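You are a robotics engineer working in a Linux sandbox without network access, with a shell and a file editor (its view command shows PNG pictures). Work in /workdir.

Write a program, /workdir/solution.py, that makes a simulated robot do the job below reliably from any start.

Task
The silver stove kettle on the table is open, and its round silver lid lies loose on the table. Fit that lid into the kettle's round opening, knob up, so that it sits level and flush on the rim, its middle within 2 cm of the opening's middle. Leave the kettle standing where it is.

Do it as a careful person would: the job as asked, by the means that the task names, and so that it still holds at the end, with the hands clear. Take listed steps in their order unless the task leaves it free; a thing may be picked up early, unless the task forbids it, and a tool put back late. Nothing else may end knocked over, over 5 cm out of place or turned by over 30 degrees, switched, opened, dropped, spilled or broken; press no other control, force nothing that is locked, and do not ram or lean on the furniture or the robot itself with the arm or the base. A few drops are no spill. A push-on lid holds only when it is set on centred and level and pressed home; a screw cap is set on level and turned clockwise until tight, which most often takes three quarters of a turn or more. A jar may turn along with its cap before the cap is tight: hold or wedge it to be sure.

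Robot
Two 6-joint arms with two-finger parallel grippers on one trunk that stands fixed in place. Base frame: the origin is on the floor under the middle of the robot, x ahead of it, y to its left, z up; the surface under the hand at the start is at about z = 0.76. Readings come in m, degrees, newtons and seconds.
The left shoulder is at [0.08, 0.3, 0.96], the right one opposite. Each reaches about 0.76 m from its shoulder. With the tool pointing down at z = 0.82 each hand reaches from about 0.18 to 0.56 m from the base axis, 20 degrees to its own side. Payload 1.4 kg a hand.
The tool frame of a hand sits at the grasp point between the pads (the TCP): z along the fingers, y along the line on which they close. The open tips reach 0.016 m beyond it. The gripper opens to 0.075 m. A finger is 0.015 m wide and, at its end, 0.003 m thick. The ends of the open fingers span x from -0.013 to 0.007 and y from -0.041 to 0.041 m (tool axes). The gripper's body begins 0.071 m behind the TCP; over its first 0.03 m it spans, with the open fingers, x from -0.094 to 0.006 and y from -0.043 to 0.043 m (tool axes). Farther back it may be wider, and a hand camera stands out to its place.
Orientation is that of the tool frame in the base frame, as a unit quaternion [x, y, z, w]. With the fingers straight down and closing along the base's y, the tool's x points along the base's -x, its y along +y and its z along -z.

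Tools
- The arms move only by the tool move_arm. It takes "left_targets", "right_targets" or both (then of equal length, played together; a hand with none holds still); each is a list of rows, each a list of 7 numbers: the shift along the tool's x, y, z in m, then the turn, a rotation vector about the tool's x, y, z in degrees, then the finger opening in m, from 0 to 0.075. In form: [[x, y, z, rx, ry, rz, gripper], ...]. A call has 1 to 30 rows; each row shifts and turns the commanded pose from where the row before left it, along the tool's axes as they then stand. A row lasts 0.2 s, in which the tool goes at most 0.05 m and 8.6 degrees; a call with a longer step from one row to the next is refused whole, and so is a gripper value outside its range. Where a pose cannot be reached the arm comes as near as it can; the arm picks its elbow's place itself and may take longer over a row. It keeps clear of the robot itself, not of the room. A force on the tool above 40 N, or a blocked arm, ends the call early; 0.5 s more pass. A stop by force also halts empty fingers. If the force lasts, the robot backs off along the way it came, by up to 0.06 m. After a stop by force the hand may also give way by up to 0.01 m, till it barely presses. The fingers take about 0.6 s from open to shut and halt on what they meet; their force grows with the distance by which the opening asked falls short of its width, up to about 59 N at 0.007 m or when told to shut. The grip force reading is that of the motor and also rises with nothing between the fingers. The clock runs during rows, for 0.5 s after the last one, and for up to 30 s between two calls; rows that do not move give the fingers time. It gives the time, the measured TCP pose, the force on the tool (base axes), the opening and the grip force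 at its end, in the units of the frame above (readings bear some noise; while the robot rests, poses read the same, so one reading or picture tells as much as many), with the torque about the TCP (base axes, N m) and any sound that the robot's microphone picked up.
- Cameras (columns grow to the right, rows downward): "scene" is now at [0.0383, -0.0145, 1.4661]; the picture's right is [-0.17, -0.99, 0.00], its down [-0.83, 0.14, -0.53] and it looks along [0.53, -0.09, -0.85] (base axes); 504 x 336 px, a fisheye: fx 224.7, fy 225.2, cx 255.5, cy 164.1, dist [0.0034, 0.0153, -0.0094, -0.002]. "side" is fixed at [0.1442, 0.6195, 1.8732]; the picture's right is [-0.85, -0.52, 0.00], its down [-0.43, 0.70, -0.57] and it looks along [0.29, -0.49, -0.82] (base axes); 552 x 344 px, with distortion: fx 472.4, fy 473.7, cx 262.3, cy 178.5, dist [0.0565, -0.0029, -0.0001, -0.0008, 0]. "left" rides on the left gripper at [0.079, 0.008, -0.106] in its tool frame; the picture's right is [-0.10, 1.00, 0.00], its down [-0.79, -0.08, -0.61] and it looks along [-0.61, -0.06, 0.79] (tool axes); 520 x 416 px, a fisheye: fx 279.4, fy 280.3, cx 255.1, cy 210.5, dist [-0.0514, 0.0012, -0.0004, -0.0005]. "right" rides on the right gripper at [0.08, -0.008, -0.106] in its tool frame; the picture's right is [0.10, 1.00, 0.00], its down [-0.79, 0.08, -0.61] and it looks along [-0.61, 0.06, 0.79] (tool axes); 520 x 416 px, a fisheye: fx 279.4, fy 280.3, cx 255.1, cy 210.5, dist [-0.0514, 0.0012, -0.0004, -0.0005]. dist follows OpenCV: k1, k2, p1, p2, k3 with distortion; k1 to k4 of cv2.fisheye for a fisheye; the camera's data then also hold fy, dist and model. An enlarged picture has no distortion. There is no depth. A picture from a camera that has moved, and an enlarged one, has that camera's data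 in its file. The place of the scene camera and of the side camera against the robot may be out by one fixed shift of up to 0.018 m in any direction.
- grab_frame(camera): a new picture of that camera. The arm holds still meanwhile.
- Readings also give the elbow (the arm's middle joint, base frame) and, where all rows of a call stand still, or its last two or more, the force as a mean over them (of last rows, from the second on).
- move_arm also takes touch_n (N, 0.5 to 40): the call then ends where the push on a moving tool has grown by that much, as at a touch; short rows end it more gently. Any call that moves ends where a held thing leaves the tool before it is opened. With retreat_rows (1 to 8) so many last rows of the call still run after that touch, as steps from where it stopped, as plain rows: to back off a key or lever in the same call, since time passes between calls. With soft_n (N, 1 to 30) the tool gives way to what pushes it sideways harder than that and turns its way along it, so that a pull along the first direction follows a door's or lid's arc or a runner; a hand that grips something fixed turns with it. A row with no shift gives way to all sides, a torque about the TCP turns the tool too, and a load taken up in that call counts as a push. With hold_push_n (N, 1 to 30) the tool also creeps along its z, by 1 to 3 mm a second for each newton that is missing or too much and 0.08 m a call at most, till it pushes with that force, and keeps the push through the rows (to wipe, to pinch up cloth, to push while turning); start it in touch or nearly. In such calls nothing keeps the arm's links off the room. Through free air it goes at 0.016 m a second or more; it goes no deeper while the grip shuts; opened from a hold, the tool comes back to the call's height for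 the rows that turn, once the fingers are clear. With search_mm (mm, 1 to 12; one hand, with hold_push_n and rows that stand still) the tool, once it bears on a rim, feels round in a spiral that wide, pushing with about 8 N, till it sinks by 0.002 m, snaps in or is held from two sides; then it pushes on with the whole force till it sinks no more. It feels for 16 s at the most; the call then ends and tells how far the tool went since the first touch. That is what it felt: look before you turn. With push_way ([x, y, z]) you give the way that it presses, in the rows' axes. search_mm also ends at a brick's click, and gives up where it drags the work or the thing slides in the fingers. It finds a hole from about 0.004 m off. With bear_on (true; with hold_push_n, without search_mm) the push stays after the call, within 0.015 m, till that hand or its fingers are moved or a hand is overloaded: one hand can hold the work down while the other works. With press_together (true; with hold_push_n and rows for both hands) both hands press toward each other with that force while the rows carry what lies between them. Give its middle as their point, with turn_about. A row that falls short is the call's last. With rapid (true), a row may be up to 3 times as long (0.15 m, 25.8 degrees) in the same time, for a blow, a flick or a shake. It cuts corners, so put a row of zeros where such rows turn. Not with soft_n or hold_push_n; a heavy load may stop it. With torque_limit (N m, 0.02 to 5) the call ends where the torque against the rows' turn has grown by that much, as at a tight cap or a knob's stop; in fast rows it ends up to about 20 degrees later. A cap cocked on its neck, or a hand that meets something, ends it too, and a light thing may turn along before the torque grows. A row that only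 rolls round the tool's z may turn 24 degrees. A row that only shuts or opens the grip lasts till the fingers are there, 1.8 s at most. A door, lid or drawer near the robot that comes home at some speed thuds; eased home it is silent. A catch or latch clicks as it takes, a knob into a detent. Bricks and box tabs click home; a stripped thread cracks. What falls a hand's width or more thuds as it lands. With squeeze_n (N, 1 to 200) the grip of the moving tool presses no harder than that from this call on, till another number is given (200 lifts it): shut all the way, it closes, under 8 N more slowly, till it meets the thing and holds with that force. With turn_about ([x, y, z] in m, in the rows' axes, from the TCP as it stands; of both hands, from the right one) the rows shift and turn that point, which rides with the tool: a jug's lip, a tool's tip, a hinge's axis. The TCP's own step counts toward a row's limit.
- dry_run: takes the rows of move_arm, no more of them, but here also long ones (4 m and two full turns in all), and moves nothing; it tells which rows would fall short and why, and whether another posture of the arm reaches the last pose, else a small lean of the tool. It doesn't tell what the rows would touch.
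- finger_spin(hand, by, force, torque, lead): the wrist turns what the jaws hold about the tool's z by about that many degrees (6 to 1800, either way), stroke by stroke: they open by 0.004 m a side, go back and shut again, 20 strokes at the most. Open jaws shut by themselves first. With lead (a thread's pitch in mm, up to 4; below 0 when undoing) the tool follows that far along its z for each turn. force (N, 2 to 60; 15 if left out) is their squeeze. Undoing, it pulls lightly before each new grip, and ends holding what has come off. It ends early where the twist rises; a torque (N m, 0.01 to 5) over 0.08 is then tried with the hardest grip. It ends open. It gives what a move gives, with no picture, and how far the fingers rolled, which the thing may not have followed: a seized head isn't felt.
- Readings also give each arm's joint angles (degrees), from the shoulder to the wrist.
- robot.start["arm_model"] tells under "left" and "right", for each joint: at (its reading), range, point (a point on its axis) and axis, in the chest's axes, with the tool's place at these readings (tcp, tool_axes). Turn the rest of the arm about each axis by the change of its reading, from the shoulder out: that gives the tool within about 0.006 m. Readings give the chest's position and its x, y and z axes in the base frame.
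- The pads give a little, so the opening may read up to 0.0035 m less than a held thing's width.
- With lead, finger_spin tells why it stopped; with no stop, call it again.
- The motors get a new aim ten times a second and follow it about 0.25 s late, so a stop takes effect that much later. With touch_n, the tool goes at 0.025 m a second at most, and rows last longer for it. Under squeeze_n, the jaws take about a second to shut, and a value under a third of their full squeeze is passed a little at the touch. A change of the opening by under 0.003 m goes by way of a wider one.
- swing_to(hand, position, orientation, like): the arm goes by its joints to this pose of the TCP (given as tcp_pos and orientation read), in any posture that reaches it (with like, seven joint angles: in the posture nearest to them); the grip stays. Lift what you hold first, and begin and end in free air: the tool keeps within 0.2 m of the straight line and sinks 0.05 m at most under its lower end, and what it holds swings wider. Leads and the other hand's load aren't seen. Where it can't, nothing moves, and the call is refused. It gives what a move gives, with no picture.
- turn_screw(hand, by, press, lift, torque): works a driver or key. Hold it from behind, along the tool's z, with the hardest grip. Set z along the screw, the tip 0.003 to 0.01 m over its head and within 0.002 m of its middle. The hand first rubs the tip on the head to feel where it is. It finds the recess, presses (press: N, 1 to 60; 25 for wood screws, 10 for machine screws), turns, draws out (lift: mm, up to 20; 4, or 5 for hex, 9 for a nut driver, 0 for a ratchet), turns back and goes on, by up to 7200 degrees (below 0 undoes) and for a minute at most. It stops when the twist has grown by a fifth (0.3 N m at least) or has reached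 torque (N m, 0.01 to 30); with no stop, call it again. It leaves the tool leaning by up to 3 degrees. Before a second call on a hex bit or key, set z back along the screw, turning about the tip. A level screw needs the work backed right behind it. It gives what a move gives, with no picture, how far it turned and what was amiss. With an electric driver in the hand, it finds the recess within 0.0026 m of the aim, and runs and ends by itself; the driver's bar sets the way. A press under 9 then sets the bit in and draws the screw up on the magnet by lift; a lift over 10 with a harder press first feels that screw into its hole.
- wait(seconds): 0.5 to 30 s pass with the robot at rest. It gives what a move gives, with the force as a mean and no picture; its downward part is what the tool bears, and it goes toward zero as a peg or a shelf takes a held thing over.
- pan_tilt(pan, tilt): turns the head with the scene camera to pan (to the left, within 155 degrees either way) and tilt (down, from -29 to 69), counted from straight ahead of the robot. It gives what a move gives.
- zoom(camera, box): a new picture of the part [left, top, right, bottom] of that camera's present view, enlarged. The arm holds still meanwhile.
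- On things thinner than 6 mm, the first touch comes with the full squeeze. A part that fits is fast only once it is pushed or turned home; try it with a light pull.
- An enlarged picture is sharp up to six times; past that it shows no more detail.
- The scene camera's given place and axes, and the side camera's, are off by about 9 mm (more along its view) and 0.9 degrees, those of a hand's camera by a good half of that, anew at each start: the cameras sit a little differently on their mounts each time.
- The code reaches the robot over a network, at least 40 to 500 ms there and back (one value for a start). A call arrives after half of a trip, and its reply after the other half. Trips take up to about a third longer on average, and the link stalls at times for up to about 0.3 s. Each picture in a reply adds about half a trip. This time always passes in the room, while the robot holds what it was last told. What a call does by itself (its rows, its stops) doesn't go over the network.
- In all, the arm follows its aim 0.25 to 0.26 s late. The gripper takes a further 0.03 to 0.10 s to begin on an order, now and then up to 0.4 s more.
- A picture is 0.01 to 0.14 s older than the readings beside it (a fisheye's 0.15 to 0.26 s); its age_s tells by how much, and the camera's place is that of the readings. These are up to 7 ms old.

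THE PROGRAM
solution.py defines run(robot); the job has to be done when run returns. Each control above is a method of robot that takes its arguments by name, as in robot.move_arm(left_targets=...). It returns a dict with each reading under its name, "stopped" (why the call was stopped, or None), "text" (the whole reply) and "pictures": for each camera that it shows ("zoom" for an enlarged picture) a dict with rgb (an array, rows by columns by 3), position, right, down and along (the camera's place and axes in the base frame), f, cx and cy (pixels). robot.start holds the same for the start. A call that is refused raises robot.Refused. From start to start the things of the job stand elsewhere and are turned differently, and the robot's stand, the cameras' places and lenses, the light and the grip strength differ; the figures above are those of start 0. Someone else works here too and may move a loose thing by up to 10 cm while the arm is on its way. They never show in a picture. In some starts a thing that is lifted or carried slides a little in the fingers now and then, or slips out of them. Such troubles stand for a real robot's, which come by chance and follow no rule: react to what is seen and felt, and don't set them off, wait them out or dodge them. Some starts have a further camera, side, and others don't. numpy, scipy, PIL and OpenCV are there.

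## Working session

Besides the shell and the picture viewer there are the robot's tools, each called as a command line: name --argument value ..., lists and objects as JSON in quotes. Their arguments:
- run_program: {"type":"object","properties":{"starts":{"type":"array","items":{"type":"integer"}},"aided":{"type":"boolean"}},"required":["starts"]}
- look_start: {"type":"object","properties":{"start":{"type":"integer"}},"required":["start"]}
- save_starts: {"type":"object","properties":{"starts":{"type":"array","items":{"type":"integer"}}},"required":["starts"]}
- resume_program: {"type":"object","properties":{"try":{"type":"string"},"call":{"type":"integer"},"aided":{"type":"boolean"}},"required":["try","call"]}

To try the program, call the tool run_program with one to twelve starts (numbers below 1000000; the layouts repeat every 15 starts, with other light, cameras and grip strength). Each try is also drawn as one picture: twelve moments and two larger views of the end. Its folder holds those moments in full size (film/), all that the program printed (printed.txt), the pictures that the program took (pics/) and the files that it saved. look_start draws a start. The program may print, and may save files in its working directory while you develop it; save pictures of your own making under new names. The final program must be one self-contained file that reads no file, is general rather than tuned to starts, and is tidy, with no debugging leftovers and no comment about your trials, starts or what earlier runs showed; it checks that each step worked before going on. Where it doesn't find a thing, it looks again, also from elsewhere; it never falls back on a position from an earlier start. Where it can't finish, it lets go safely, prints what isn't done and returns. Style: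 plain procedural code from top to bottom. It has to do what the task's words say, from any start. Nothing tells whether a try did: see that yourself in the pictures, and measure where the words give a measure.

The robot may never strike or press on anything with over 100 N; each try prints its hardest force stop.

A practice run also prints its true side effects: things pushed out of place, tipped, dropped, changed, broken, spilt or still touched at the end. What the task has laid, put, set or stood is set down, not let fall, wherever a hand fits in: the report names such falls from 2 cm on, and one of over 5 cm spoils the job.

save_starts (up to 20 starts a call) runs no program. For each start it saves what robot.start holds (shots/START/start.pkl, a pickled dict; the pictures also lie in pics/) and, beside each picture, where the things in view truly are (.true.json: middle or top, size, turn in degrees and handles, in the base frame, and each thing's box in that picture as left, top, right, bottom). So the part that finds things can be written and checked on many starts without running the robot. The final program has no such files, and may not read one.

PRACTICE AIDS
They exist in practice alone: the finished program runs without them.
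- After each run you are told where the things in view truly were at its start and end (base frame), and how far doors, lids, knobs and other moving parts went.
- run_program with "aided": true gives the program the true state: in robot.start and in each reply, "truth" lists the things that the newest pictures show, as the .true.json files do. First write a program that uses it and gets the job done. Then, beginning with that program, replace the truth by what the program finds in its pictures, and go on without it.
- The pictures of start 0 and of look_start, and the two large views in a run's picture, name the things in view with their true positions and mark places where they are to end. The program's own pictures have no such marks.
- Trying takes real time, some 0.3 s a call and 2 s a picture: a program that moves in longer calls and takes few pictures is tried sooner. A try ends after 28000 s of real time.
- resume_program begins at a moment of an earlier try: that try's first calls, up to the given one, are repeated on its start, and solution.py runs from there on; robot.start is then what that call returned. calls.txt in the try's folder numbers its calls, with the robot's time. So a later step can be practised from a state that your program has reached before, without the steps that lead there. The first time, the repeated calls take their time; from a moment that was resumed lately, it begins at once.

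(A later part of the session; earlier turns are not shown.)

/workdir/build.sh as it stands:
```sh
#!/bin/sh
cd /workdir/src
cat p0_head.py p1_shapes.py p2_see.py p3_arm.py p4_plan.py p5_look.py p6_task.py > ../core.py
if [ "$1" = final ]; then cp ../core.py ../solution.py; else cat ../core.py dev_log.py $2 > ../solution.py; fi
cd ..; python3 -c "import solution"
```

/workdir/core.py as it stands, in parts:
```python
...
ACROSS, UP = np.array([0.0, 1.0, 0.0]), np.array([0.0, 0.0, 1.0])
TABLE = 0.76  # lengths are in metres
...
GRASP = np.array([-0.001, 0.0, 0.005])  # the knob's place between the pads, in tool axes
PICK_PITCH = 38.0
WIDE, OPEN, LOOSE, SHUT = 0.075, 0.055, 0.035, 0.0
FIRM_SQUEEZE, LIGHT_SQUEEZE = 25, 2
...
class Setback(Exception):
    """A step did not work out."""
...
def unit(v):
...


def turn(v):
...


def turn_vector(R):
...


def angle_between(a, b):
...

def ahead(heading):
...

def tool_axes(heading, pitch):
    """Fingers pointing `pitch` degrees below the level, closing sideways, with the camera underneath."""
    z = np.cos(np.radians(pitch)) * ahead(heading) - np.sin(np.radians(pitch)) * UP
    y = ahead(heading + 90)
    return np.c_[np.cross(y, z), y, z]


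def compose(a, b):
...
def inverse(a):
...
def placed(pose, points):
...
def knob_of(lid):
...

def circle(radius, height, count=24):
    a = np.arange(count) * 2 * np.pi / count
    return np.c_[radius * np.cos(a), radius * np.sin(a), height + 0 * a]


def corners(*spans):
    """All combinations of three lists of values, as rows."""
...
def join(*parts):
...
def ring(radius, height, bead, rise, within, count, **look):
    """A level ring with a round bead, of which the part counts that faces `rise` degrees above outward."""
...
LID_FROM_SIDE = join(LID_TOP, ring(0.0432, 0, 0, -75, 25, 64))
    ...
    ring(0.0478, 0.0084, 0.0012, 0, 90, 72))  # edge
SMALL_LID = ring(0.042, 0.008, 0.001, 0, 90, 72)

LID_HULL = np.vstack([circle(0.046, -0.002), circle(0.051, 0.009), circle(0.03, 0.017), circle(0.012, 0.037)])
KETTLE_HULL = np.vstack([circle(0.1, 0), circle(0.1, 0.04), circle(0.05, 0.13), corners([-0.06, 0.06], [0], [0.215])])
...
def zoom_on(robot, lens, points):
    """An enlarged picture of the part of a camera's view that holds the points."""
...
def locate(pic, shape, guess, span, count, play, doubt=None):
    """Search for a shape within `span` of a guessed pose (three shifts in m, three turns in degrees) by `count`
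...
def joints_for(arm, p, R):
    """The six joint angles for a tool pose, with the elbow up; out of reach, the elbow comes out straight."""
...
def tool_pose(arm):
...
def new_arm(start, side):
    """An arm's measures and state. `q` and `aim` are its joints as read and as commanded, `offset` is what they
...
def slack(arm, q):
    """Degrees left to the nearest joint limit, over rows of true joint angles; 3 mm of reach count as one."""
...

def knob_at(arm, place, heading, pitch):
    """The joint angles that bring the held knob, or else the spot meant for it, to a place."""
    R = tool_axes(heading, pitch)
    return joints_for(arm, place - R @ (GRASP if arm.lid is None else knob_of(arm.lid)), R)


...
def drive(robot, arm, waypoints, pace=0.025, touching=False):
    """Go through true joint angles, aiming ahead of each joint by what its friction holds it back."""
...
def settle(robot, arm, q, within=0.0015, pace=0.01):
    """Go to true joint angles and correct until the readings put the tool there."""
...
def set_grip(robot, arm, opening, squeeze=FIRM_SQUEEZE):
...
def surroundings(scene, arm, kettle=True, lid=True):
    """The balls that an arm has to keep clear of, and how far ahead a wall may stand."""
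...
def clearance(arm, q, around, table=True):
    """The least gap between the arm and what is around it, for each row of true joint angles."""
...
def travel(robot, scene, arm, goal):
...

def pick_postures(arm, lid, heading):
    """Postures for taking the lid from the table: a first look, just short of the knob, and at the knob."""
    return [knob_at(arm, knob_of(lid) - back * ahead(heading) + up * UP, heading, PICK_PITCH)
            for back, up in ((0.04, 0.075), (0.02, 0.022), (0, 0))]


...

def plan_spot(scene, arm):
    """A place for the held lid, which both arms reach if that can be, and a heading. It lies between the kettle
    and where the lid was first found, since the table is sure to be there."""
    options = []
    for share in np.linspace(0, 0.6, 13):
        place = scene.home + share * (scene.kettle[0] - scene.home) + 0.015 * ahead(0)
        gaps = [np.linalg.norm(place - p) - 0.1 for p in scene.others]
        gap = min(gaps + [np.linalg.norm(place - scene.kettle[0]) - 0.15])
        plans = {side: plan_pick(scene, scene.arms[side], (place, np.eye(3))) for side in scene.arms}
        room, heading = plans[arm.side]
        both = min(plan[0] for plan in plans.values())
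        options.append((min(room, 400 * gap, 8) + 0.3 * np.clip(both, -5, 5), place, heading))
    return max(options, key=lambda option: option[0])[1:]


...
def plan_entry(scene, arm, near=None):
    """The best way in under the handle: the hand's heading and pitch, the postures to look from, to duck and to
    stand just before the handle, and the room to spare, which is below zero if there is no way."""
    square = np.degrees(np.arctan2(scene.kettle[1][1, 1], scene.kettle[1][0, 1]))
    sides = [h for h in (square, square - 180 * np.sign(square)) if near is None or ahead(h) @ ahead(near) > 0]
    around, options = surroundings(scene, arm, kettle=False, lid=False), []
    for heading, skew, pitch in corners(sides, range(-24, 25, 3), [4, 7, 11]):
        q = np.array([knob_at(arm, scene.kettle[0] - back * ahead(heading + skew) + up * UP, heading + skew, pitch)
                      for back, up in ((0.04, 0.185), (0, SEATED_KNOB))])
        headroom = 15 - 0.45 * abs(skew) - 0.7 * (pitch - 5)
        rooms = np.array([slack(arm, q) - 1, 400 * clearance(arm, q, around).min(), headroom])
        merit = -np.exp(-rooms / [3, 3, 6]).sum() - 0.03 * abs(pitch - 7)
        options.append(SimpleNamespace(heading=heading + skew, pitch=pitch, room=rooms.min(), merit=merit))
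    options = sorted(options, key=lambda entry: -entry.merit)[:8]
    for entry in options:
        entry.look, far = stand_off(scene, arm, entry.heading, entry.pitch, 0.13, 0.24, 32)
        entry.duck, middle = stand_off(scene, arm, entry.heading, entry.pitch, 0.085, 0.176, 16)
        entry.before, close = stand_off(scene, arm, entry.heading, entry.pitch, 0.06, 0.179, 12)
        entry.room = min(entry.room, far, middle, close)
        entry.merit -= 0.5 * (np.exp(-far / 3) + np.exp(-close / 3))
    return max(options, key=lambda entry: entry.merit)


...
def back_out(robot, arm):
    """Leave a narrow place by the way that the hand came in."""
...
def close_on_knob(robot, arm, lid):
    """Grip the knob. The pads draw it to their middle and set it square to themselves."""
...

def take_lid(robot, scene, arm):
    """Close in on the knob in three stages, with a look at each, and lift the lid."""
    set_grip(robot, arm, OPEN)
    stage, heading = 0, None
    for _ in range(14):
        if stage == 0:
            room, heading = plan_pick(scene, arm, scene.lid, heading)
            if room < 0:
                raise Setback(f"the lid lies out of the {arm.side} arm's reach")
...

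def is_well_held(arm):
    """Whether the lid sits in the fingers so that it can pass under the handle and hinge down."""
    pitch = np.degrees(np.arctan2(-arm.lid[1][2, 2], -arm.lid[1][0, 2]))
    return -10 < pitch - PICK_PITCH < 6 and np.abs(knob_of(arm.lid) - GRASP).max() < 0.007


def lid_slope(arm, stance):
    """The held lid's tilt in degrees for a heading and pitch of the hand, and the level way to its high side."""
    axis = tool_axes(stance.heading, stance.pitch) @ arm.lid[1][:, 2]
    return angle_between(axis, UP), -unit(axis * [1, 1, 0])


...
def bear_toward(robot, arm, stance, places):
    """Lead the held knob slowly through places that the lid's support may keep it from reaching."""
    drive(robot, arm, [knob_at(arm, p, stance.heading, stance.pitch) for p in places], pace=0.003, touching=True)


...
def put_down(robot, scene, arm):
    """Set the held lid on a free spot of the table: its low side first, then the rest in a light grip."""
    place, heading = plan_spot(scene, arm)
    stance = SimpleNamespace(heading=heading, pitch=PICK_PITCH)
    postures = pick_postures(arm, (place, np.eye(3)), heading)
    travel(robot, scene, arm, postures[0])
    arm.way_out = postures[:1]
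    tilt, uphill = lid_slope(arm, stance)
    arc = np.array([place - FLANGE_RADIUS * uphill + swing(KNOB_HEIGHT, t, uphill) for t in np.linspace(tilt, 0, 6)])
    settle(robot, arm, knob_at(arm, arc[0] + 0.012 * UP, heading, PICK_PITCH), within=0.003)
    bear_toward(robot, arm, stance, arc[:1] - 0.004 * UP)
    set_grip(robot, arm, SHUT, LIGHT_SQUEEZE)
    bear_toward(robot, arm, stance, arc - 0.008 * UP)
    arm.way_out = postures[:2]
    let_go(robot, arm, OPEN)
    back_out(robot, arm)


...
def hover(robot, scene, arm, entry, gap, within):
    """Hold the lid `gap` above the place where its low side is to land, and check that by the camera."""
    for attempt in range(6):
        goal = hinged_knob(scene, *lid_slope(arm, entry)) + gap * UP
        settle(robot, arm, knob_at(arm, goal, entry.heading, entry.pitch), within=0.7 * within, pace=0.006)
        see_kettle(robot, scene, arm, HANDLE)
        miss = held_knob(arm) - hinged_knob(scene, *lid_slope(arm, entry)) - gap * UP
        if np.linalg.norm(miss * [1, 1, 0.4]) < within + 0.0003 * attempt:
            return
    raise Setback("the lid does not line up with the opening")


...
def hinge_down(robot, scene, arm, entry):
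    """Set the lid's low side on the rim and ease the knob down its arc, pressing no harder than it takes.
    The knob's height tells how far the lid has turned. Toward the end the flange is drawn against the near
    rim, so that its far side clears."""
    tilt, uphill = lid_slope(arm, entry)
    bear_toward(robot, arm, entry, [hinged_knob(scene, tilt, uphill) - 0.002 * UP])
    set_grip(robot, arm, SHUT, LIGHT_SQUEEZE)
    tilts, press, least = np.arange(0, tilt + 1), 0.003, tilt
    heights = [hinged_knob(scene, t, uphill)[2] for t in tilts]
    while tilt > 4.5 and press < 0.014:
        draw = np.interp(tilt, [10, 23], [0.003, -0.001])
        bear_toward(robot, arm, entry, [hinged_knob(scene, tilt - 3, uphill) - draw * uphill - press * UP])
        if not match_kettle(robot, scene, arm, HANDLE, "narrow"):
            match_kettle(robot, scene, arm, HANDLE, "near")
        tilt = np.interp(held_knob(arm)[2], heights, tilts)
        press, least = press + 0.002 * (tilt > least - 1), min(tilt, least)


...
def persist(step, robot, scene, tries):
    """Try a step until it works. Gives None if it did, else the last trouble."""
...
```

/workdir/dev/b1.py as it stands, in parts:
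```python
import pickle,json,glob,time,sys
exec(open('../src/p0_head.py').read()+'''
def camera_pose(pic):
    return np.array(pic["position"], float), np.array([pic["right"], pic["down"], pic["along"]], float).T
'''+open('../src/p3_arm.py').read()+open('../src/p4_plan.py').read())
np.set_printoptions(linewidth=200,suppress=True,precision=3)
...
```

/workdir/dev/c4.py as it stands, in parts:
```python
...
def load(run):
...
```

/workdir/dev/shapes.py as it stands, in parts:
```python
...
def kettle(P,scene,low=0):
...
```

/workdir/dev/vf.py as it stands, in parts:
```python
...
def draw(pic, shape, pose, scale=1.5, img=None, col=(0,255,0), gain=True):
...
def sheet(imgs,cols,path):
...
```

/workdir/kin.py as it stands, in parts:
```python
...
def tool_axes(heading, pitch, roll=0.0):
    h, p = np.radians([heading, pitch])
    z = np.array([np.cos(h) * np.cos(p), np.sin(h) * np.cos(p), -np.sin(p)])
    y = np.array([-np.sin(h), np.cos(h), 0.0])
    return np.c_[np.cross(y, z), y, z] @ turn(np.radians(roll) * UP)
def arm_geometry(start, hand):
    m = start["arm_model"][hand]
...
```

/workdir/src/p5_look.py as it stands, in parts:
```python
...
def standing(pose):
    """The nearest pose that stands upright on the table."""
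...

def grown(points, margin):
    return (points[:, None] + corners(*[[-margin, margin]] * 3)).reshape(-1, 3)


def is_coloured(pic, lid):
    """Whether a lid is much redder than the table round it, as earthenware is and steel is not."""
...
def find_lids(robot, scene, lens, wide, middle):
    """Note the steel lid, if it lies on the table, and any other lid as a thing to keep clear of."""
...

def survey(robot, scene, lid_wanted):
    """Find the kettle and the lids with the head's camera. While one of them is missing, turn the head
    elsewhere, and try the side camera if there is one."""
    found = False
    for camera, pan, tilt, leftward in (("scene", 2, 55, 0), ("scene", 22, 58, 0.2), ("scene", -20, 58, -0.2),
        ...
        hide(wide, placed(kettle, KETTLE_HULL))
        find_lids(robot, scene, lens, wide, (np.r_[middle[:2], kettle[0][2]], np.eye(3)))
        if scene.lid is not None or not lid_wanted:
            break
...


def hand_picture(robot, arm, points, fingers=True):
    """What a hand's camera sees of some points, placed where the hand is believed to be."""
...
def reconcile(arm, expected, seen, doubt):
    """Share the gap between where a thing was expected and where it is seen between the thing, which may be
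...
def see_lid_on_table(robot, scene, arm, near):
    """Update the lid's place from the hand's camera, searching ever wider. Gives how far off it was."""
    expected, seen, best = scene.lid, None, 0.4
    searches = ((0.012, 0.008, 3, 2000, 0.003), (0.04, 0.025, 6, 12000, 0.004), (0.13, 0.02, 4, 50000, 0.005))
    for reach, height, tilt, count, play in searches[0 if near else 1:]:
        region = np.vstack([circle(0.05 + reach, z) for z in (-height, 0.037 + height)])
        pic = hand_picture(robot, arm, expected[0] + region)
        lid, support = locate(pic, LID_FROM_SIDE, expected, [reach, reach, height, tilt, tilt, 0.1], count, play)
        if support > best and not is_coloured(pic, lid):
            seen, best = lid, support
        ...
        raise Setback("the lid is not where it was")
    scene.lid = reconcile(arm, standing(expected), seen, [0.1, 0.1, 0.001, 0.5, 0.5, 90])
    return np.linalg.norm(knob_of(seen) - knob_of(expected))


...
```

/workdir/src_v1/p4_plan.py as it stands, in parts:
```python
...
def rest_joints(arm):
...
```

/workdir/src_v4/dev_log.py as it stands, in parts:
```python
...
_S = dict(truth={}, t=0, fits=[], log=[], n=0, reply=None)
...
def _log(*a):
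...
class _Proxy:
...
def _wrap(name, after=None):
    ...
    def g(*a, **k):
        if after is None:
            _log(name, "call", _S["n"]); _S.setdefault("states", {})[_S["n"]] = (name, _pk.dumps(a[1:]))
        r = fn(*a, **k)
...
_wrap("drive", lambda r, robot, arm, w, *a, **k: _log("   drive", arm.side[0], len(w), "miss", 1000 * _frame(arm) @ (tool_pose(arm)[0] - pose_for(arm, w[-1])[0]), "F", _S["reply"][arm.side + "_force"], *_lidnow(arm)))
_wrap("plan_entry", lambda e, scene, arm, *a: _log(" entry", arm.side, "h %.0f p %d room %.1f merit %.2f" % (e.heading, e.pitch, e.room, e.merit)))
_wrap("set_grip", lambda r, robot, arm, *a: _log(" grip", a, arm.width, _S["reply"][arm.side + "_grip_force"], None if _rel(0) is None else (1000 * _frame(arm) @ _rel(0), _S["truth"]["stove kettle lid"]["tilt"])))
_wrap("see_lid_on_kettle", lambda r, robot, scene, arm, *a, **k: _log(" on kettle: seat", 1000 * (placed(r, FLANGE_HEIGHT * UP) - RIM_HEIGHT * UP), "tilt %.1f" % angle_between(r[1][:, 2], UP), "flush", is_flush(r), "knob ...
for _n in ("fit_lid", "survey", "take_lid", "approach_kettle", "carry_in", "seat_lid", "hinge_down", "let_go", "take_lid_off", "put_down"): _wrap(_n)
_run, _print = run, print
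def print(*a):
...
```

View /workdir/v/f.png

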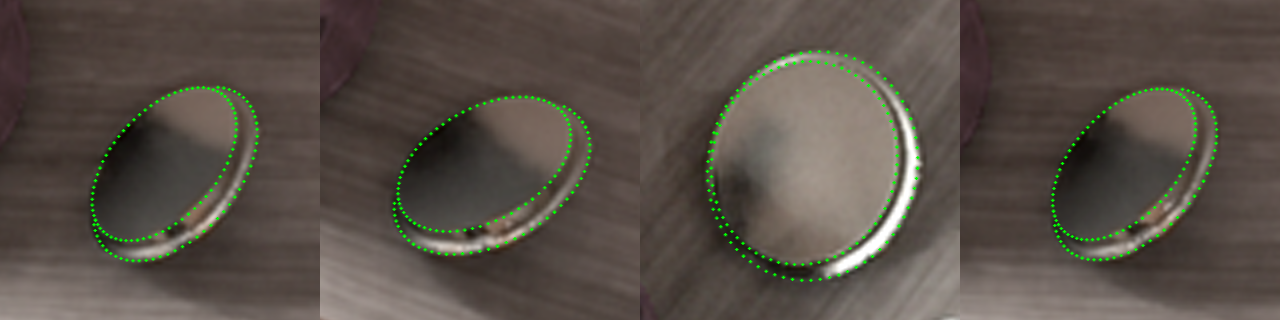

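```bash
cd /workdir && rm -rf src_v4 && cp -r src src_v4 && python3 - <<'E'
def edit(p,*pairs):
    s=open(p).read()
    for a,b in pairs:
        assert s.count(a)==1,(p,a,s.count(a))
        s=s.replace(a,b)
    open(p,'w').write(s)
def between(p,a,b):
    s=open(p).read(); return s[s.index(a):s.index(b)]

edit('src/p0_head.py',
('PICK_PITCH = 38.0\n','PICK_PITCH, PINCH_PITCH = 38.0, 25.0\n'),
('''def tool_axes(heading, pitch):
    """Fingers pointing `pitch` degrees below the level, closing sideways, with the camera underneath."""''',
'''def tool_axes(heading, pitch, roll=0):
    """Fingers pointing `pitch` degrees below the level. Unrolled, they close sideways with the camera underneath."""'''),
('    return np.c_[np.cross(y, z), y, z]\n','    return np.c_[np.cross(y, z), y, z] @ turn(np.radians(roll) * UP)\n'),
('''def circle(radius''','''def is_overturned(lid):
    return lid[1][2, 2] < 0


def circle(radius'''))

edit('src/p1_shapes.py',
('''SMALL_LID =''','''LID_FROM_BELOW = join(
    ring(0.0478, 0.0084, 0.0012, 30, 63, 72),  # edge
    ring(0.0432, 0, 0, 0, 90, 72))  # flange
SMALL_LID ='''),
('''LID_HULL =''','''OVERTURNED = 0.035 * UP, turn(np.radians(215) * ACROSS)  # how the lid rests on its knob and its edge
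LID_HULL ='''))

edit('src/p3_arm.py',
('''def knob_at(arm, place, heading, pitch):''','''def knob_at(arm, place, heading, pitch, roll=0):'''),
('''    R = tool_axes(heading, pitch)
    return joints_for(arm, place''','''    R = tool_axes(heading, pitch, roll)
    return joints_for(arm, place'''))

edit('src/p4_plan.py',
(between('src/p4_plan.py','def pick_postures','def plan_spot'),
'''def handhold(lid, stance):
    """Where to take hold of a lid on the table: its knob or, if it is overturned, the raised part of its edge."""
    if not is_overturned(lid):
        return knob_of(lid)
    way = (UP - tool_axes(*stance)[:, 2]) @ lid[1]
    return placed(lid, 0.044 * unit(way * [1, 1, 0]) + 0.006 * UP)


def pick_postures(arm, lid, stance):
    """Postures for a first look at a lid on the table, for stopping just short of it, and for taking hold.
    For an overturned lid, more follow: five roll it upright in the air, one sets it down and one draws back."""
    (heading, pitch, roll), spot = stance, handhold(lid, stance)
    steps = [(0.04, 0.075, roll), (0.02, 0.022, roll), (0, 0, roll)]
    if is_overturned(lid):
        rolls = np.linspace(roll, -90 * np.sign(roll), 5)
        steps += [(0.01, 0.08, r) for r in rolls] + [(b, TABLE + 0.043 - spot[2], rolls[-1]) for b in (0.01, 0.045)]
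    return [knob_at(arm, spot - back * ahead(heading) + up * UP, heading, pitch, r) for back, up, r in steps]


def plan_pick(scene, arm, lid, like=None):
    """The room that the best stance (heading, pitch and roll) for taking the lid leaves, and that stance.
    A room below zero means that there is none."""
    around, options = surroundings(scene, arm, lid=False), []
    pitch, rolls = (PINCH_PITCH, [-90, -75, -60, 60, 75, 90]) if is_overturned(lid) else (PICK_PITCH, [0])
    for stance in corners(range(-110, 111, 5), [pitch], rolls):
        q = np.array(pick_postures(arm, lid, stance))
        room = min(slack(arm, q) - 3, 300 * (clearance(arm, q, around, table=False).min() - 0.012), 15)
        if is_overturned(lid):
            askew = angle_between(tool_axes(*stance)[:, 1], np.sign(stance[2]) * lid[1][:, 2] * SIGN)
            room = min(room, 0.4 * (35 - askew))
        strain = np.degrees(abs(q[2, 4])) if like is None else np.abs(stance - like).sum()
        options.append((room, room - 0.03 * strain, stance))
    room, _, stance = max(options, key=lambda option: option[1])
    return room, stance


'''.replace('np.sign(stance[2]) * lid[1][:, 2] * SIGN','lid[1][:, 2] * np.sign(stance[2])')),
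('and a heading. It lies','and a stance. It lies'),
('        room, heading = plans[arm.side]','        room, stance = plans[arm.side]'),
('place, heading))','place, stance))'))

edit('src/p5_look.py',
('''def grown(''','''def resting(lid):
    """The nearest pose in which a lid lies on the table, whichever way up it is."""
    if not is_overturned(lid):
        return standing(lid)
    return compose((standing(lid)[0], turn(np.arctan2(-lid[1][1, 2], -lid[1][0, 2]) * UP)), OVERTURNED)


def grown('''),
('''def survey(''','''def find_overturned_lid(robot, lens, wide, middle):
    """The pose of a lid that has fallen on its knob, or None."""
    lid, _ = locate(wide, LID_FROM_BELOW, compose(middle, OVERTURNED), [0.28, 0.45, 0, 0, 0, 180], 60000, 0.005,
                    [1, 1, 0.005, 1, 1, 360])
    close = zoom_on(robot, lens, grown(placed(lid, LID_HULL), 0.03))
    lid, support = locate(close, LID_FROM_BELOW, lid, [0.015, 0.015, 0.01, 2, 2, 180], 10000, 0.003)
    return resting(lid) if support > 0.5 and not is_coloured(close, lid) else None


def survey('''),
('''        find_lids(robot, scene, lens, wide, (np.r_[middle[:2], kettle[0][2]], np.eye(3)))
''','''        middle = np.r_[middle[:2], kettle[0][2]], np.eye(3)
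        find_lids(robot, scene, lens, dict(wide, hidden=wide["hidden"].copy()), middle)
        if scene.lid is None and lid_wanted:
            scene.lid = find_overturned_lid(robot, lens, wide, middle)
'''),
('''    searches = ((0.012, 0.008, 3''','''    shape, yaw = (LID_FROM_BELOW, 25) if is_overturned(expected) else (LID_FROM_SIDE, 0.1)
    searches = ((0.012, 0.008, 3'''),
('''        region = np.vstack([circle(0.05 + reach, z) for z in (-height, 0.037 + height)])
        pic = hand_picture(robot, arm, expected[0] + region)
        lid, support = locate(pic, LID_FROM_SIDE, expected, [reach, reach, height, tilt, tilt, 0.1], count, play)
''','''        shifts = np.vstack([circle(reach, -height), circle(reach, height)])
        pic = hand_picture(robot, arm, np.vstack(placed(expected, LID_HULL) + shifts[:, None]))
        lid, support = locate(pic, shape, expected, [reach, reach, height, tilt, tilt, yaw], count, play)
'''),
('''reconcile(arm, standing(expected), seen, [0.1''','''reconcile(arm, resting(expected), seen, [0.1'''))

edit('src/p6_task.py',
(between('src/p6_task.py','def take_lid(','def is_well_held'),
'''def reach_lid(robot, scene, arm):
    """Close in on the lid in three stages, with a look at each. Gives the postures that were planned for it."""
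    set_grip(robot, arm, OPEN)
    stage, stance = 0, None
    for _ in range(14):
        if stage == 0:
            room, stance = plan_pick(scene, arm, scene.lid, stance)
            if room < 0:
                raise Setback(f"the lid lies out of the {arm.side} arm's reach")
        postures = pick_postures(arm, scene.lid, stance)
        if stage == 0:
            travel(robot, scene, arm, postures[0])
        else:
            arm.way_out = postures[:1]
            settle(robot, arm, postures[stage], within=0.004 if stage == 1 else 0.0015)
        moved = see_lid_on_table(robot, scene, arm, near=stage > 0)
        miss = placed(inverse(tool_pose(arm)), handhold(scene.lid, stance)) - GRASP
        if moved > (0.045, 0.012, 0.008)[stage]:
            back_out(robot, arm)
            stage = 0
        elif stage < 2:
            stage += 1
        elif np.abs(miss * [1, 0.6, 1]).max() < 0.0025:
            return postures
    raise Setback("the fingers do not get round the lid")


def turn_over(robot, arm, postures):
    """Pinch an overturned lid's edge, roll it upright, set it down and slide the lower finger out from under it."""
    try:
        set_grip(robot, arm, SHUT)
        if not 0.005 < arm.width < 0.022:
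            raise Setback("the fingers missed the lid's edge")
        drive(robot, arm, postures[3:-2], pace=0.02)
        arm.way_out = [postures[-3], postures[-1]]
        drive(robot, arm, [postures[-2]], pace=0.008, touching=True)
    finally:
        set_grip(robot, arm, OPEN)
    back_out(robot, arm)


def take_lid(robot, scene, arm):
    """Lift the lid off the table by its knob. One that lies upside down is set upright first."""
    postures = reach_lid(robot, scene, arm)
    if is_overturned(scene.lid):
        turn_over(robot, arm, postures)
        raise Setback("the lid lay upside down")
    if scene.home is None:
        scene.home = standing(scene.lid)[0]
    close_on_knob(robot, arm, scene.lid)
    scene.lid, (p, R) = None, tool_pose(arm)
    drive(robot, arm, [joints_for(arm, p + 0.035 * UP, R)], pace=0.008)
    arm.way_out = []


'''),
('''    place, heading = plan_spot(scene, arm)
    stance = SimpleNamespace(heading=heading, pitch=PICK_PITCH)
    postures = pick_postures(arm, (place, np.eye(3)), heading)
''','''    place, stance = plan_spot(scene, arm)
    postures = pick_postures(arm, (place, np.eye(3)), stance)
'''),
('''knob_at(arm, arc[0] + 0.012 * UP, heading, PICK_PITCH)''','''knob_at(arm, arc[0] + 0.012 * UP, *stance)'''),
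('''degrees for a heading and pitch of the hand, and''','''degrees for a stance of the hand, and'''),
('''tool_axes(stance.heading, stance.pitch) @''','''tool_axes(*stance) @'''),
('''knob_at(arm, p, stance.heading, stance.pitch)''','''knob_at(arm, p, *stance)'''))
s=open('src/p6_task.py').read()
s=s.replace('lid_slope(arm, entry)','lid_slope(arm, entry.stance)').replace('bear_toward(robot, arm, entry,','bear_toward(robot, arm, entry.stance,').replace('entry.heading, entry.pitch)','*entry.stance)')
open('src/p6_task.py','w').write(s)
edit('src/p4_plan.py',
('''        options.append(SimpleNamespace(heading=heading + skew, pitch=pitch, room=rooms.min(), merit=merit))''',
 '''        stance = heading + skew, pitch
        options.append(SimpleNamespace(heading=stance[0], stance=stance, room=rooms.min(), merit=merit))'''))
s=open('src/p4_plan.py').read()
s=s.replace('entry.heading, entry.pitch,','*entry.stance,')
open('src/p4_plan.py','w').write(s)
s=open('src/dev_log.py').read()
s=s.replace('(e.heading, e.pitch, e.room, e.merit)','(*e.stance, e.room, e.merit)').replace('"take_lid", ','"take_lid", "turn_over", ')
s=s.replace('_wrap("set_grip"','_wrap("plan_pick", lambda r, scene, arm, lid, *a: is_overturned(lid) and _log(" pick", arm.side, "room %.1f" % r[0], r[1], "lid", 1000 * lid[0], "downhill %.0f" % np.degrees(np.arctan2(-lid[1][1, 2], -lid[1][0, 2]))))\n_wrap("set_grip"')
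s=s.replace('''_log(name, "call", _S["n"]); _S.setdefault''','''_log(name, "call", _S["n"]); _S.setdefault''')
open('src/dev_log.py','w').write(s)
E
./build.sh && awk 'length>120' core.py; grep -n "entry.pitch" core.py; python3 - <<'E'
import sys; sys.path.insert(0,'/workdir')
import core as C, numpy as np
print(C.tool_axes(0,25,90).round(2)); print(C.OVERTURNED[1].round(2))
E
sed -n 1,25p dev/c16.py
```

```text
[[-0.    0.42  0.91]
 [ 1.    0.    0.  ]
 [-0.    0.91 -0.42]]
[[-0.82  0.   -0.57]
 [ 0.    1.    0.  ]
 [ 0.57  0.   -0.82]]
import sys,glob,os,pickle,json,numpy as np,time
sys.path.insert(0,'/workdir'); import core as C
from types import SimpleNamespace
np.set_printoptions(precision=1,suppress=True,linewidth=200)
a=np.linspace(-1.9,1.9,81)
t=np.linspace(-0.667,0.667,27); GRIP=np.c_[0.0775*np.sin(t),0*t,0.2134-0.0775*(1-np.cos(t))]
GRIP=np.vstack([GRIP+[0,.0022,0],GRIP-[0,.0022,0]])
EDGE=np.vstack([C.circle(0.049,0.009,48),C.circle(0.0115,0.033,12),C.circle(0.03,0.015,24)])
for k in range(15):
    st=pickle.load(open(f'/workdir/shots/{k}/start.pkl','rb')); T={}
    for f in glob.glob(f'/workdir/shots/{k}/pics/*.true.json'):
        T.update({t['name']:t for t in json.load(open(f))['things']})
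    arms={s:C.new_arm(st,s) for s in('left','right')}
    for a in arms.values(): a.q=C.rest_joints(a)-a.offset
    K=T['stove kettle']; kettle=np.r_[K['handles'][0][:2],C.TABLE],C.turn(np.radians(K['yaw'])*C.UP)
    lid=np.r_[T['stove kettle lid']['centre'][:2],C.TABLE],np.eye(3)
    others=[np.r_[T['teapot lid']['centre'][:2],C.TABLE]] if 'teapot lid' in T else []
    scene=SimpleNamespace(arms=arms,kettle=kettle,lid=lid,home=lid[0],others=others,wall=max([kettle[0][0]+.11,lid[0][0]+.07]+[o[0]+.05 for o in others]))
    arm=C.choose_arm(scene)
    R=C.tool_axes(0,38).T; arm.lid=C.GRASP-C.KNOB_HEIGHT*R[:,2],R
    e=C.plan_entry(scene,arm)
    hov=C.knob_at(arm,C.hinged_knob(scene,*C.lid_slope(arm,e))+0.014*C.UP,e.heading,e.pitch)
    W=[e.look,e.duck,e.before,hov]; G=C.placed(kettle,GRIP); cl=[]
    for p,q in list(zip(W,W[1:]))+[(e.look,e.before)]:
        cl.append(1000*min(np.linalg.norm(C.placed(C.compose(C.pose_for(arm,x),arm.lid),EDGE)[:,None]-G,axis=-1).min()-0.0105 for x in np.linspace(p,q,20)))
```

```bash
cd /workdir && sed -i 's/lid\[1\]\[:, 2\] \* np.sign(stance\[2\]))/-np.sign(stance[2]) * lid[1][:, 2])/' src/p4_plan.py && ./build.sh && cat > dev/c21.py <<'E'
import sys,glob,os,pickle,json,numpy as np,time
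sys.path.insert(0,'/workdir'); import core as C
from types import SimpleNamespace
from multiprocessing import Pool
np.set_printoptions(precision=1,suppress=True,linewidth=200)
def scene_of(k):
    st=pickle.load(open(f'/workdir/shots/{k}/start.pkl','rb')); T={}
    for f in glob.glob(f'/workdir/shots/{k}/pics/*.true.json'):
        T.update({t['name']:t for t in json.load(open(f))['things']})
    arms={s:C.new_arm(st,s) for s in('left','right')}
    for a in arms.values(): a.q=C.rest_joints(a)-a.offset
    K=T['stove kettle']; kettle=np.r_[K['handles'][0][:2],C.TABLE],C.turn(np.radians(K['yaw'])*C.UP)
    lid=np.r_[T['stove kettle lid']['centre'][:2],C.TABLE],np.eye(3)
    others=[np.r_[T['teapot lid']['centre'][:2],C.TABLE]] if 'teapot lid' in T else []
    return SimpleNamespace(arms=arms,kettle=kettle,lid=lid,home=lid[0],others=others,wall=max([kettle[0][0]+.11,lid[0][0]+.07]+[o[0]+.05 for o in others]))
def job(k):
    scene=scene_of(k); rng=np.random.default_rng(k)
    while True:
        p=scene.home+rng.uniform(0,0.8)*(scene.kettle[0]-scene.home)+np.r_[rng.normal(0,0.05,2),0]-[0.03,0,0]
        if np.linalg.norm(p-scene.kettle[0])>0.16 and p[0]>0.38: break
    row=[]
    for az in range(-180,180,30):
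        lid=C.compose((p,C.turn(np.radians(az)*C.UP)),C.OVERTURNED)
        r=[C.plan_pick(scene,a,lid) for a in scene.arms.values()]
        i=int(r[1][0]>r[0][0]); row.append('%5.1f%s'%(r[i][0],'LR'[i]))
    return '%2d %s k%s '%(k,(100*p[:2]).round(),(100*scene.kettle[0][:2]).round())+' '.join(row)
if __name__=='__main__':
    t=time.time()
    with Pool(2) as P: print('\n'.join(P.map(job,range(15))))
    print(time.time()-t)
E
python3 dev/c21.py
```

```text
 0 [50. -8.] k[64. 18.]  -0.9L   5.1L  10.7L  11.5L   9.9L  11.5L  12.7R  11.5R   9.0R   9.0R   8.8R   3.1R
 1 [40.  0.] k[54. 19.]  -0.2R  -3.5L  -1.1L   1.1L   1.1L   2.4L   7.6R  12.4R   9.0R   3.9R   2.7R   3.0R
 2 [ 40. -16.] k[59.  8.]   2.0L   7.6L   8.3L   8.1L   9.6L  10.6L   8.8L   3.1L   1.4R  -2.5R  -4.8R  -3.3L
 3 [ 41. -15.] k[51. -0.]  -5.4R  -5.5L  -2.4L  -2.1L  -0.2L   2.6R   1.0R   2.9R   1.4R   0.2R  -4.8R  -5.1R
 4 [45.  1.] k[50. 17.]  -0.2R  -5.3R  -3.3L  -2.3R   1.2R   5.4R  11.0R  12.4R   8.4R   6.9R   7.7R   5.4R
 5 [ 49. -13.] k[48.  7.]  -3.3R  -8.0L  -3.1R   2.3L   5.1L   8.5R  12.7R  11.1R   7.7R   6.3R   5.9R   2.0R
 6 [61. -5.] k[50. 28.]  -2.3R  -2.3L   3.1L   8.8L  12.7L  12.7R  12.7R  12.7L  12.7R  12.7R   8.8R   3.1R
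 7 [41.  6.] k[46. 30.]   0.9R  -4.3R  -6.0L  -4.3R  -1.3R   3.1R   8.8R  12.7R  10.4R   7.0R   5.8R   5.8R
 8 [48.  2.] k[54. 21.]  -0.2R  -4.3L  -0.2L   3.1L   4.5L   8.5R  12.7R  12.4R   9.9R  10.2R  11.0R   5.4R
 9 [51.  6.] k[53. 23.]   0.1R  -5.1R  -5.3L  -0.2R   5.3R   9.9R  12.7R  12.7R   9.9R  11.2R  11.0R   5.4R
10 [40. -6.] k[46. 19.]  -1.3R  -5.5L  -3.8L  -3.2L  -2.6L   2.0R   7.9R   9.8R   4.8R   2.0R  -0.5R  -1.5R
11 [46.  6.] k[57. 28.]   0.9R   0.6L   0.9L   3.9L   4.6L   7.1R  12.0R  12.7R   9.9R  10.0R  12.0R   6.5R
12 [43. -8.] k[56. 12.]  -2.3R  -0.7L   0.8L   3.7L   3.5L   4.7L   9.9R  10.5R   5.3R   2.0R   1.1R   1.2R
13 [55.  6.] k[50. 28.]  -3.9R  -8.0L  -3.3L   3.1L   8.8L  12.7R  12.4R  10.4R  11.5R  12.7R   7.6R   2.0R
14 [46.  5.] k[59. 19.]   0.9R  -0.5L   0.2L   3.6L   4.6L   6.5R  11.8R  12.7R   9.9R   9.5R  11.6R   6.3R
65.05928325653076
```

```bash
cd /workdir && cat > src/x8.py <<'E'
def resume(robot, scene, *rest):
    trouble = persist(fit_lid, robot, scene, tries=3)
    persist(stand_down, robot, scene, tries=3)
    print(trouble)
E
python3 dev/mkresume.py src/x8.py 049_start51:26
```

```text
049_start51 26 survey
```

resume_program --try "049_start51" --call 26

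```text
start 51: the program ran to its end; ended at 73 s after 0 calls; force stops 0; side effects: stove kettle lid was dropped, not set down; picture: runs/050_start51/film.png
truly, at the start (base frame, m): stove kettle lid middle [0.589, -0.074, 0.778], turned 168.0 degrees; stove kettle middle [0.503, 0.262, 0.872], turned 108.0 degrees; teapot lid middle [0.74, -0.031, 0.78], turned 90.0 degrees
truly, at the end (base frame, m): stove kettle lid middle [0.432, 0.09, 0.78], turned -94.0 degrees; stove kettle middle [0.503, 0.262, 0.872], turned 108.0 degrees
Setback: the kettle is not found.
Setback: the kettle is not found.
Setback: the kettle is not found.
the kettle is not found
```

```bash
cd /workdir && cat > src/x8.py <<'E'
def resume(robot, scene, *rest):
    robot.start = dict(robot.start, pictures={"scene": 1})
    trouble = persist(fit_lid, robot, scene, tries=3)
    persist(stand_down, robot, scene, tries=3)
    print(trouble)
E
python3 dev/mkresume.py src/x8.py 049_start51:26
```

```text
049_start51 26 survey
```

resume_program --try "049_start51" --call 26

```text
start 51: the program ran to its end; ended at 174 s after 34 calls; force stops 0; side effects: stove kettle lid was dropped, not set down; picture: runs/051_start51/film.png
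truly, at the start (base frame, m): stove kettle lid middle [0.589, -0.074, 0.778], turned 168.0 degrees; stove kettle middle [0.503, 0.262, 0.872], turned 108.0 degrees; teapot lid middle [0.74, -0.031, 0.78], turned 90.0 degrees
truly, at the end (base frame, m): stove kettle lid middle [0.432, 0.09, 0.78], turned -94.0 degrees; stove kettle middle [0.503, 0.262, 0.872], turned 108.0 degrees
Setback: the lid is not where it was.
Setback: the lid is not where it was.
Setback: the lid is not where it was.
the lid is not where it was
```

```bash
cd /workdir && d=$(ls -d runs/* | tail -1); sed 's/offset \[[^]]*\]//' $d/log.txt | cut -c1-150 | head -70
```

```text
  0.0 fit_lid call 0
  0.0 survey call 0
 74.3    fit#0 call 3 KETTLE_FROM_ABOVE 0.60 [-27.6 241.9  -0.5] [ -0.1   0.5 107.2]
 74.3    fit#1 call 4 KETTLE_FROM_ABOVE 0.70 [-1.8 -1.7  2.1] [-0.  -0.3 -0. ]
 74.3    fit#2 call 4 KETTLE_FROM_ABOVE 0.57 [-0.2 -0.3  0.9] [-0.6 -0.1  0.1]
 74.3    fit#3 call 4 LID_FROM_ABOVE 0.40 [206.9 -70.7  -1.2] [-0.   0.2 -0. ]
 74.3    fit#4 call 4 SMALL_LID 0.30 [-76.9  48.    0. ] [-0. -0. -0.]
 74.3    fit#5 call 4 LID_FROM_ABOVE 0.47 [125.3 370.8   0.1] [ 0.  -0.1  0. ]
 74.3    fit#6 call 5 LID_FROM_ABOVE 0.18 [-3.8  2.7 -0.5] [-0.2  0.3  0. ]
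 74.3    fit#7 call 5 LID_FROM_BELOW 0.64 [-94.8  61.    1.2] [ 0.4 -0.1 78.7]
 74.3    fit#8 call 6 LID_FROM_BELOW 0.73 [-2.2 -0.3  2.8] [ 0.4 -0.1 -0.7]
 74.3  entry left h 17 p 7 room 11.8 merit -0.12
 74.3  pick left room -1.5 [-40.  25.  60.] lid [443.1  90.8 795. ] downhill 78
 74.3  entry right h 26 p 4 room 8.0 merit -0.30
 74.3  pick right room 9.3 [ 65.  25. -90.] lid [443.1  90.8 795. ] downhill 78
 74.3    fit#9 call 7 fingers 0.90 [-3.7 -0.9  2.2] [-0.5 -0.1 -0.1]
 74.3 take_lid call 7
 91.4  grip (0.055,) 0.055 0.0 None
 91.4  pick right room 9.3 [ 65.  25. -90.] lid [443.1  90.8 795. ] downhill 78
 98.2    drive r 1 miss [-1.7  0.8 -0.5] F [0.1, -0.8, 2.3]
 98.2    fit#10 call 10 LID_FROM_BELOW 0.38 [-9.7 -2.5  3. ] [-4.3  0.4  3.2]
 98.2    fit#11 call 11 LID_FROM_BELOW 0.36 [-4.5  0.7  2.9] [-1.   0.2  0.8]
 98.2 Setback: the lid is not where it was.
 98.2 fit_lid call 11
107.9    drive r 1 miss [ 0.7 -0.2 -0.1] F [2.4, -0.5, 0.8]
107.9 survey call 12
109.3    fit#12 call 15 KETTLE_FROM_ABOVE 0.60 [-27.6 241.9  -0.5] [ -0.2   0.5 107.2]
109.3    fit#13 call 16 KETTLE_FROM_ABOVE 0.69 [-2.5 -2.2  2.8] [-0.  -0.3 -0.1]
109.3    fit#14 call 16 KETTLE_FROM_ABOVE 0.55 [ 0.  -0.1  0.8] [-0.5 -0.2  0.1]
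109.3    fit#15 call 16 LID_FROM_ABOVE 0.39 [206.8 -69.8  -1. ] [-0.   0.1 -0. ]
109.3    fit#16 call 16 SMALL_LID 0.28 [-88.4  71.   -0. ] [-0.  0.  0.]
109.3    fit#17 call 16 LID_FROM_ABOVE 0.48 [124.4 370.6   0.1] [ 0.1 -0.1  0. ]
109.3    fit#18 call 17 LID_FROM_ABOVE 0.20 [-1.  -1.7 -0.5] [-0.2  0.3  0. ]
109.3    fit#19 call 17 LID_FROM_BELOW 0.64 [-95.2  61.    1.4] [ 0.4 -0.1 78.4]
109.3    fit#20 call 18 LID_FROM_BELOW 0.72 [-1.9 -0.3  2.5] [ 0.4 -0.1 -0.6]
109.3  entry left h 17 p 7 room 11.6 merit -0.12
109.3  pick left room -1.5 [-40.  25.  60.] lid [442.8  90.7 795. ] downhill 77
109.3  entry right h 26 p 4 room 8.2 merit -0.30
109.3  pick right room 9.3 [ 65.  25. -90.] lid [442.8  90.7 795. ] downhill 77
109.3 take_lid call 18
124.1  grip (0.055,) 0.055 0.0 None
124.1  pick right room 9.3 [ 65.  25. -90.] lid [442.8  90.7 795. ] downhill 77
130.9    drive r 1 miss [ 1.7 -0.8  1.4] F [0.8, 0.2, 1.1]
130.9    fit#21 call 21 LID_FROM_BELOW 0.34 [10.5 39.9 11.6] [-2.   0.1  2.9]
130.9    fit#22 call 22 LID_FROM_BELOW 0.34 [-1.5 -0.3  2.6] [-1.1  0.   3.7]
130.9 Setback: the lid is not where it was.
130.9 fit_lid call 22
140.8    drive r 1 miss [ 0.8 -0.5 -1.2] F [-0.3, 0.6, -2.6]
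140.8 survey call 23
142.2    fit#23 call 26 KETTLE_FROM_ABOVE 0.60 [-27.7 241.8  -0.4] [ -0.2   0.5 107.2]
142.2    fit#24 call 27 KETTLE_FROM_ABOVE 0.70 [-1.6 -1.6  2. ] [-0.  -0.3 -0. ]
142.2    fit#25 call 27 KETTLE_FROM_ABOVE 0.57 [ 0.2 -0.1  0.6] [-0.5 -0.2  0.1]
142.2    fit#26 call 27 LID_FROM_ABOVE 0.40 [207.2 -69.3  -0.8] [-0.   0.1  0. ]
142.2    fit#27 call 27 SMALL_LID 0.30 [-76.9  48.1  -0. ] [-0.  0. -0.]
142.2    fit#28 call 27 LID_FROM_ABOVE 0.50 [122.8 373.2   0.1] [ 0.1 -0.1  0. ]
142.2    fit#29 call 28 LID_FROM_ABOVE 0.18 [-1.4  0.1 -0.1] [-0.1 -0.2 -0. ]
142.2    fit#30 call 28 LID_FROM_BELOW 0.63 [-94.7  61.    1.2] [ 0.4 -0.1 78.7]
142.2    fit#31 call 29 LID_FROM_BELOW 0.71 [-2.1 -0.2  2.7] [ 0.4 -0.1 -0.7]
142.2  entry left h 17 p 7 room 11.8 merit -0.12
142.2  pick left room -1.4 [-40.  25.  60.] lid [443.2  90.8 795. ] downhill 78
142.2  entry right h 26 p 4 room 8.0 merit -0.31
142.2  pick right room 9.3 [ 65.  25. -90.] lid [443.2  90.8 795. ] downhill 78
142.2 take_lid call 29
157.2  grip (0.055,) 0.055 0.1 None
157.2  pick right room 9.3 [ 65.  25. -90.] lid [443.2  90.8 795. ] downhill 78
164.0    drive r 1 miss [-1.6 -1.   1.4] F [0.8, 0.4, 2.3]
164.0    fit#32 call 32 LID_FROM_BELOW 0.38 [-32.2  -6.7   6.7] [-6.5  0.7  3.8]
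164.0    fit#33 call 33 LID_FROM_BELOW 0.37 [-0.8 -0.6  2.3] [-1.2  0.2  0.4]
164.0 Setback: the lid is not where it was.
173.7    drive r 1 miss [ 0.8 -0.7  0.1] F [1.5, -0.3, -0.2]
```

```bash
cd /workdir && python3 - <<'E'
import sys
sys.path.insert(0,'/workdir/dev')
from vf import *
F=load('051_start51')
f=F[10]; g=F[32]
sheet([draw(f['pic'],None,None,1.2),draw(g['pic'],C.LID_FROM_BELOW,g['pose'],1.2)],2,'/workdir/v/f.png')
E
```

```text
(no output)
```

View /workdir/v/f.png

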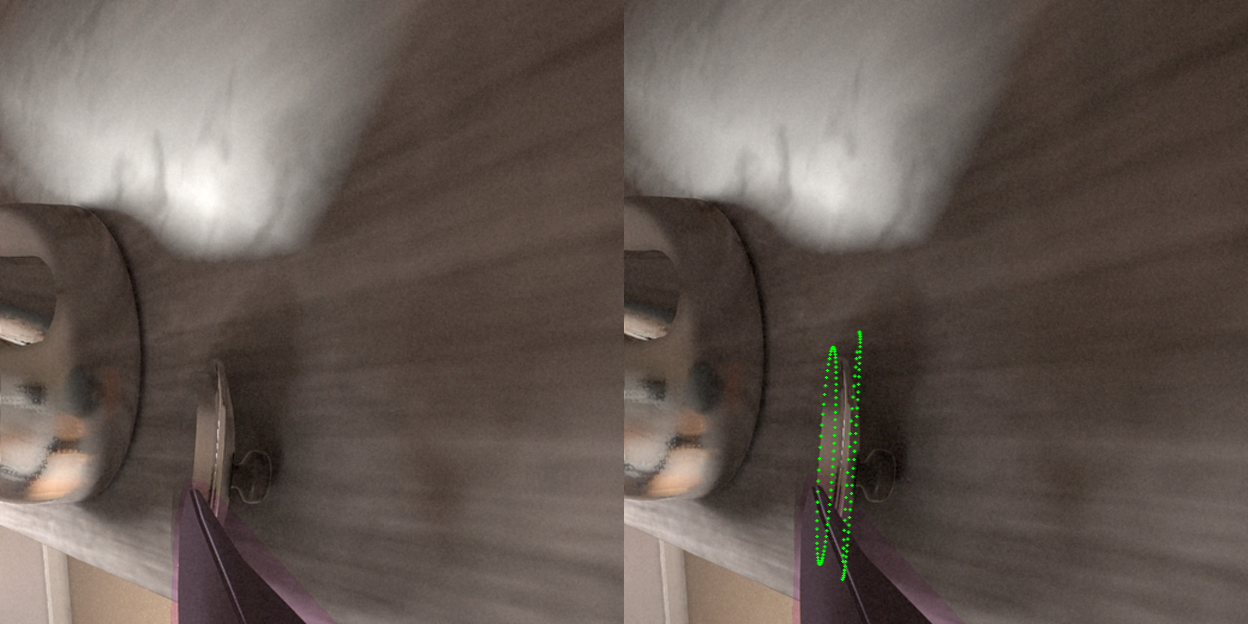

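```bash
cd /workdir && python3 - <<'E'
import sys
sys.path.insert(0,'/workdir/dev')
from vf import *
F=load('051_start51')
imgs=[]
for i in (10,21,32):
    f=F[i]
    pose,s=C.locate(f['pic'],C.LID_FROM_SIDE,f['guess'],f['span'],f['count'],f['play'])
    print(s,1000*(pose[0]-f['guess'][0]),np.degrees(C.turn_vector(pose[1]@f['guess'][1].T)))
    imgs.append(draw(f['pic'],C.LID_FROM_SIDE,pose,1.6)[480:,200:600])
sheet(imgs,3,'/workdir/v/f.png')
E
```

```text
0.26482964468003123 [-35.7   0.4  -2.2] [-2.8  0.4  1.6]
0.25224428919003244 [-31.7  -3.6  -5. ] [-1.7 -1.3 15.3]
0.2935690316559373 [-34.5  -3.3  -2.6] [-0.8 -0.   2.2]
```

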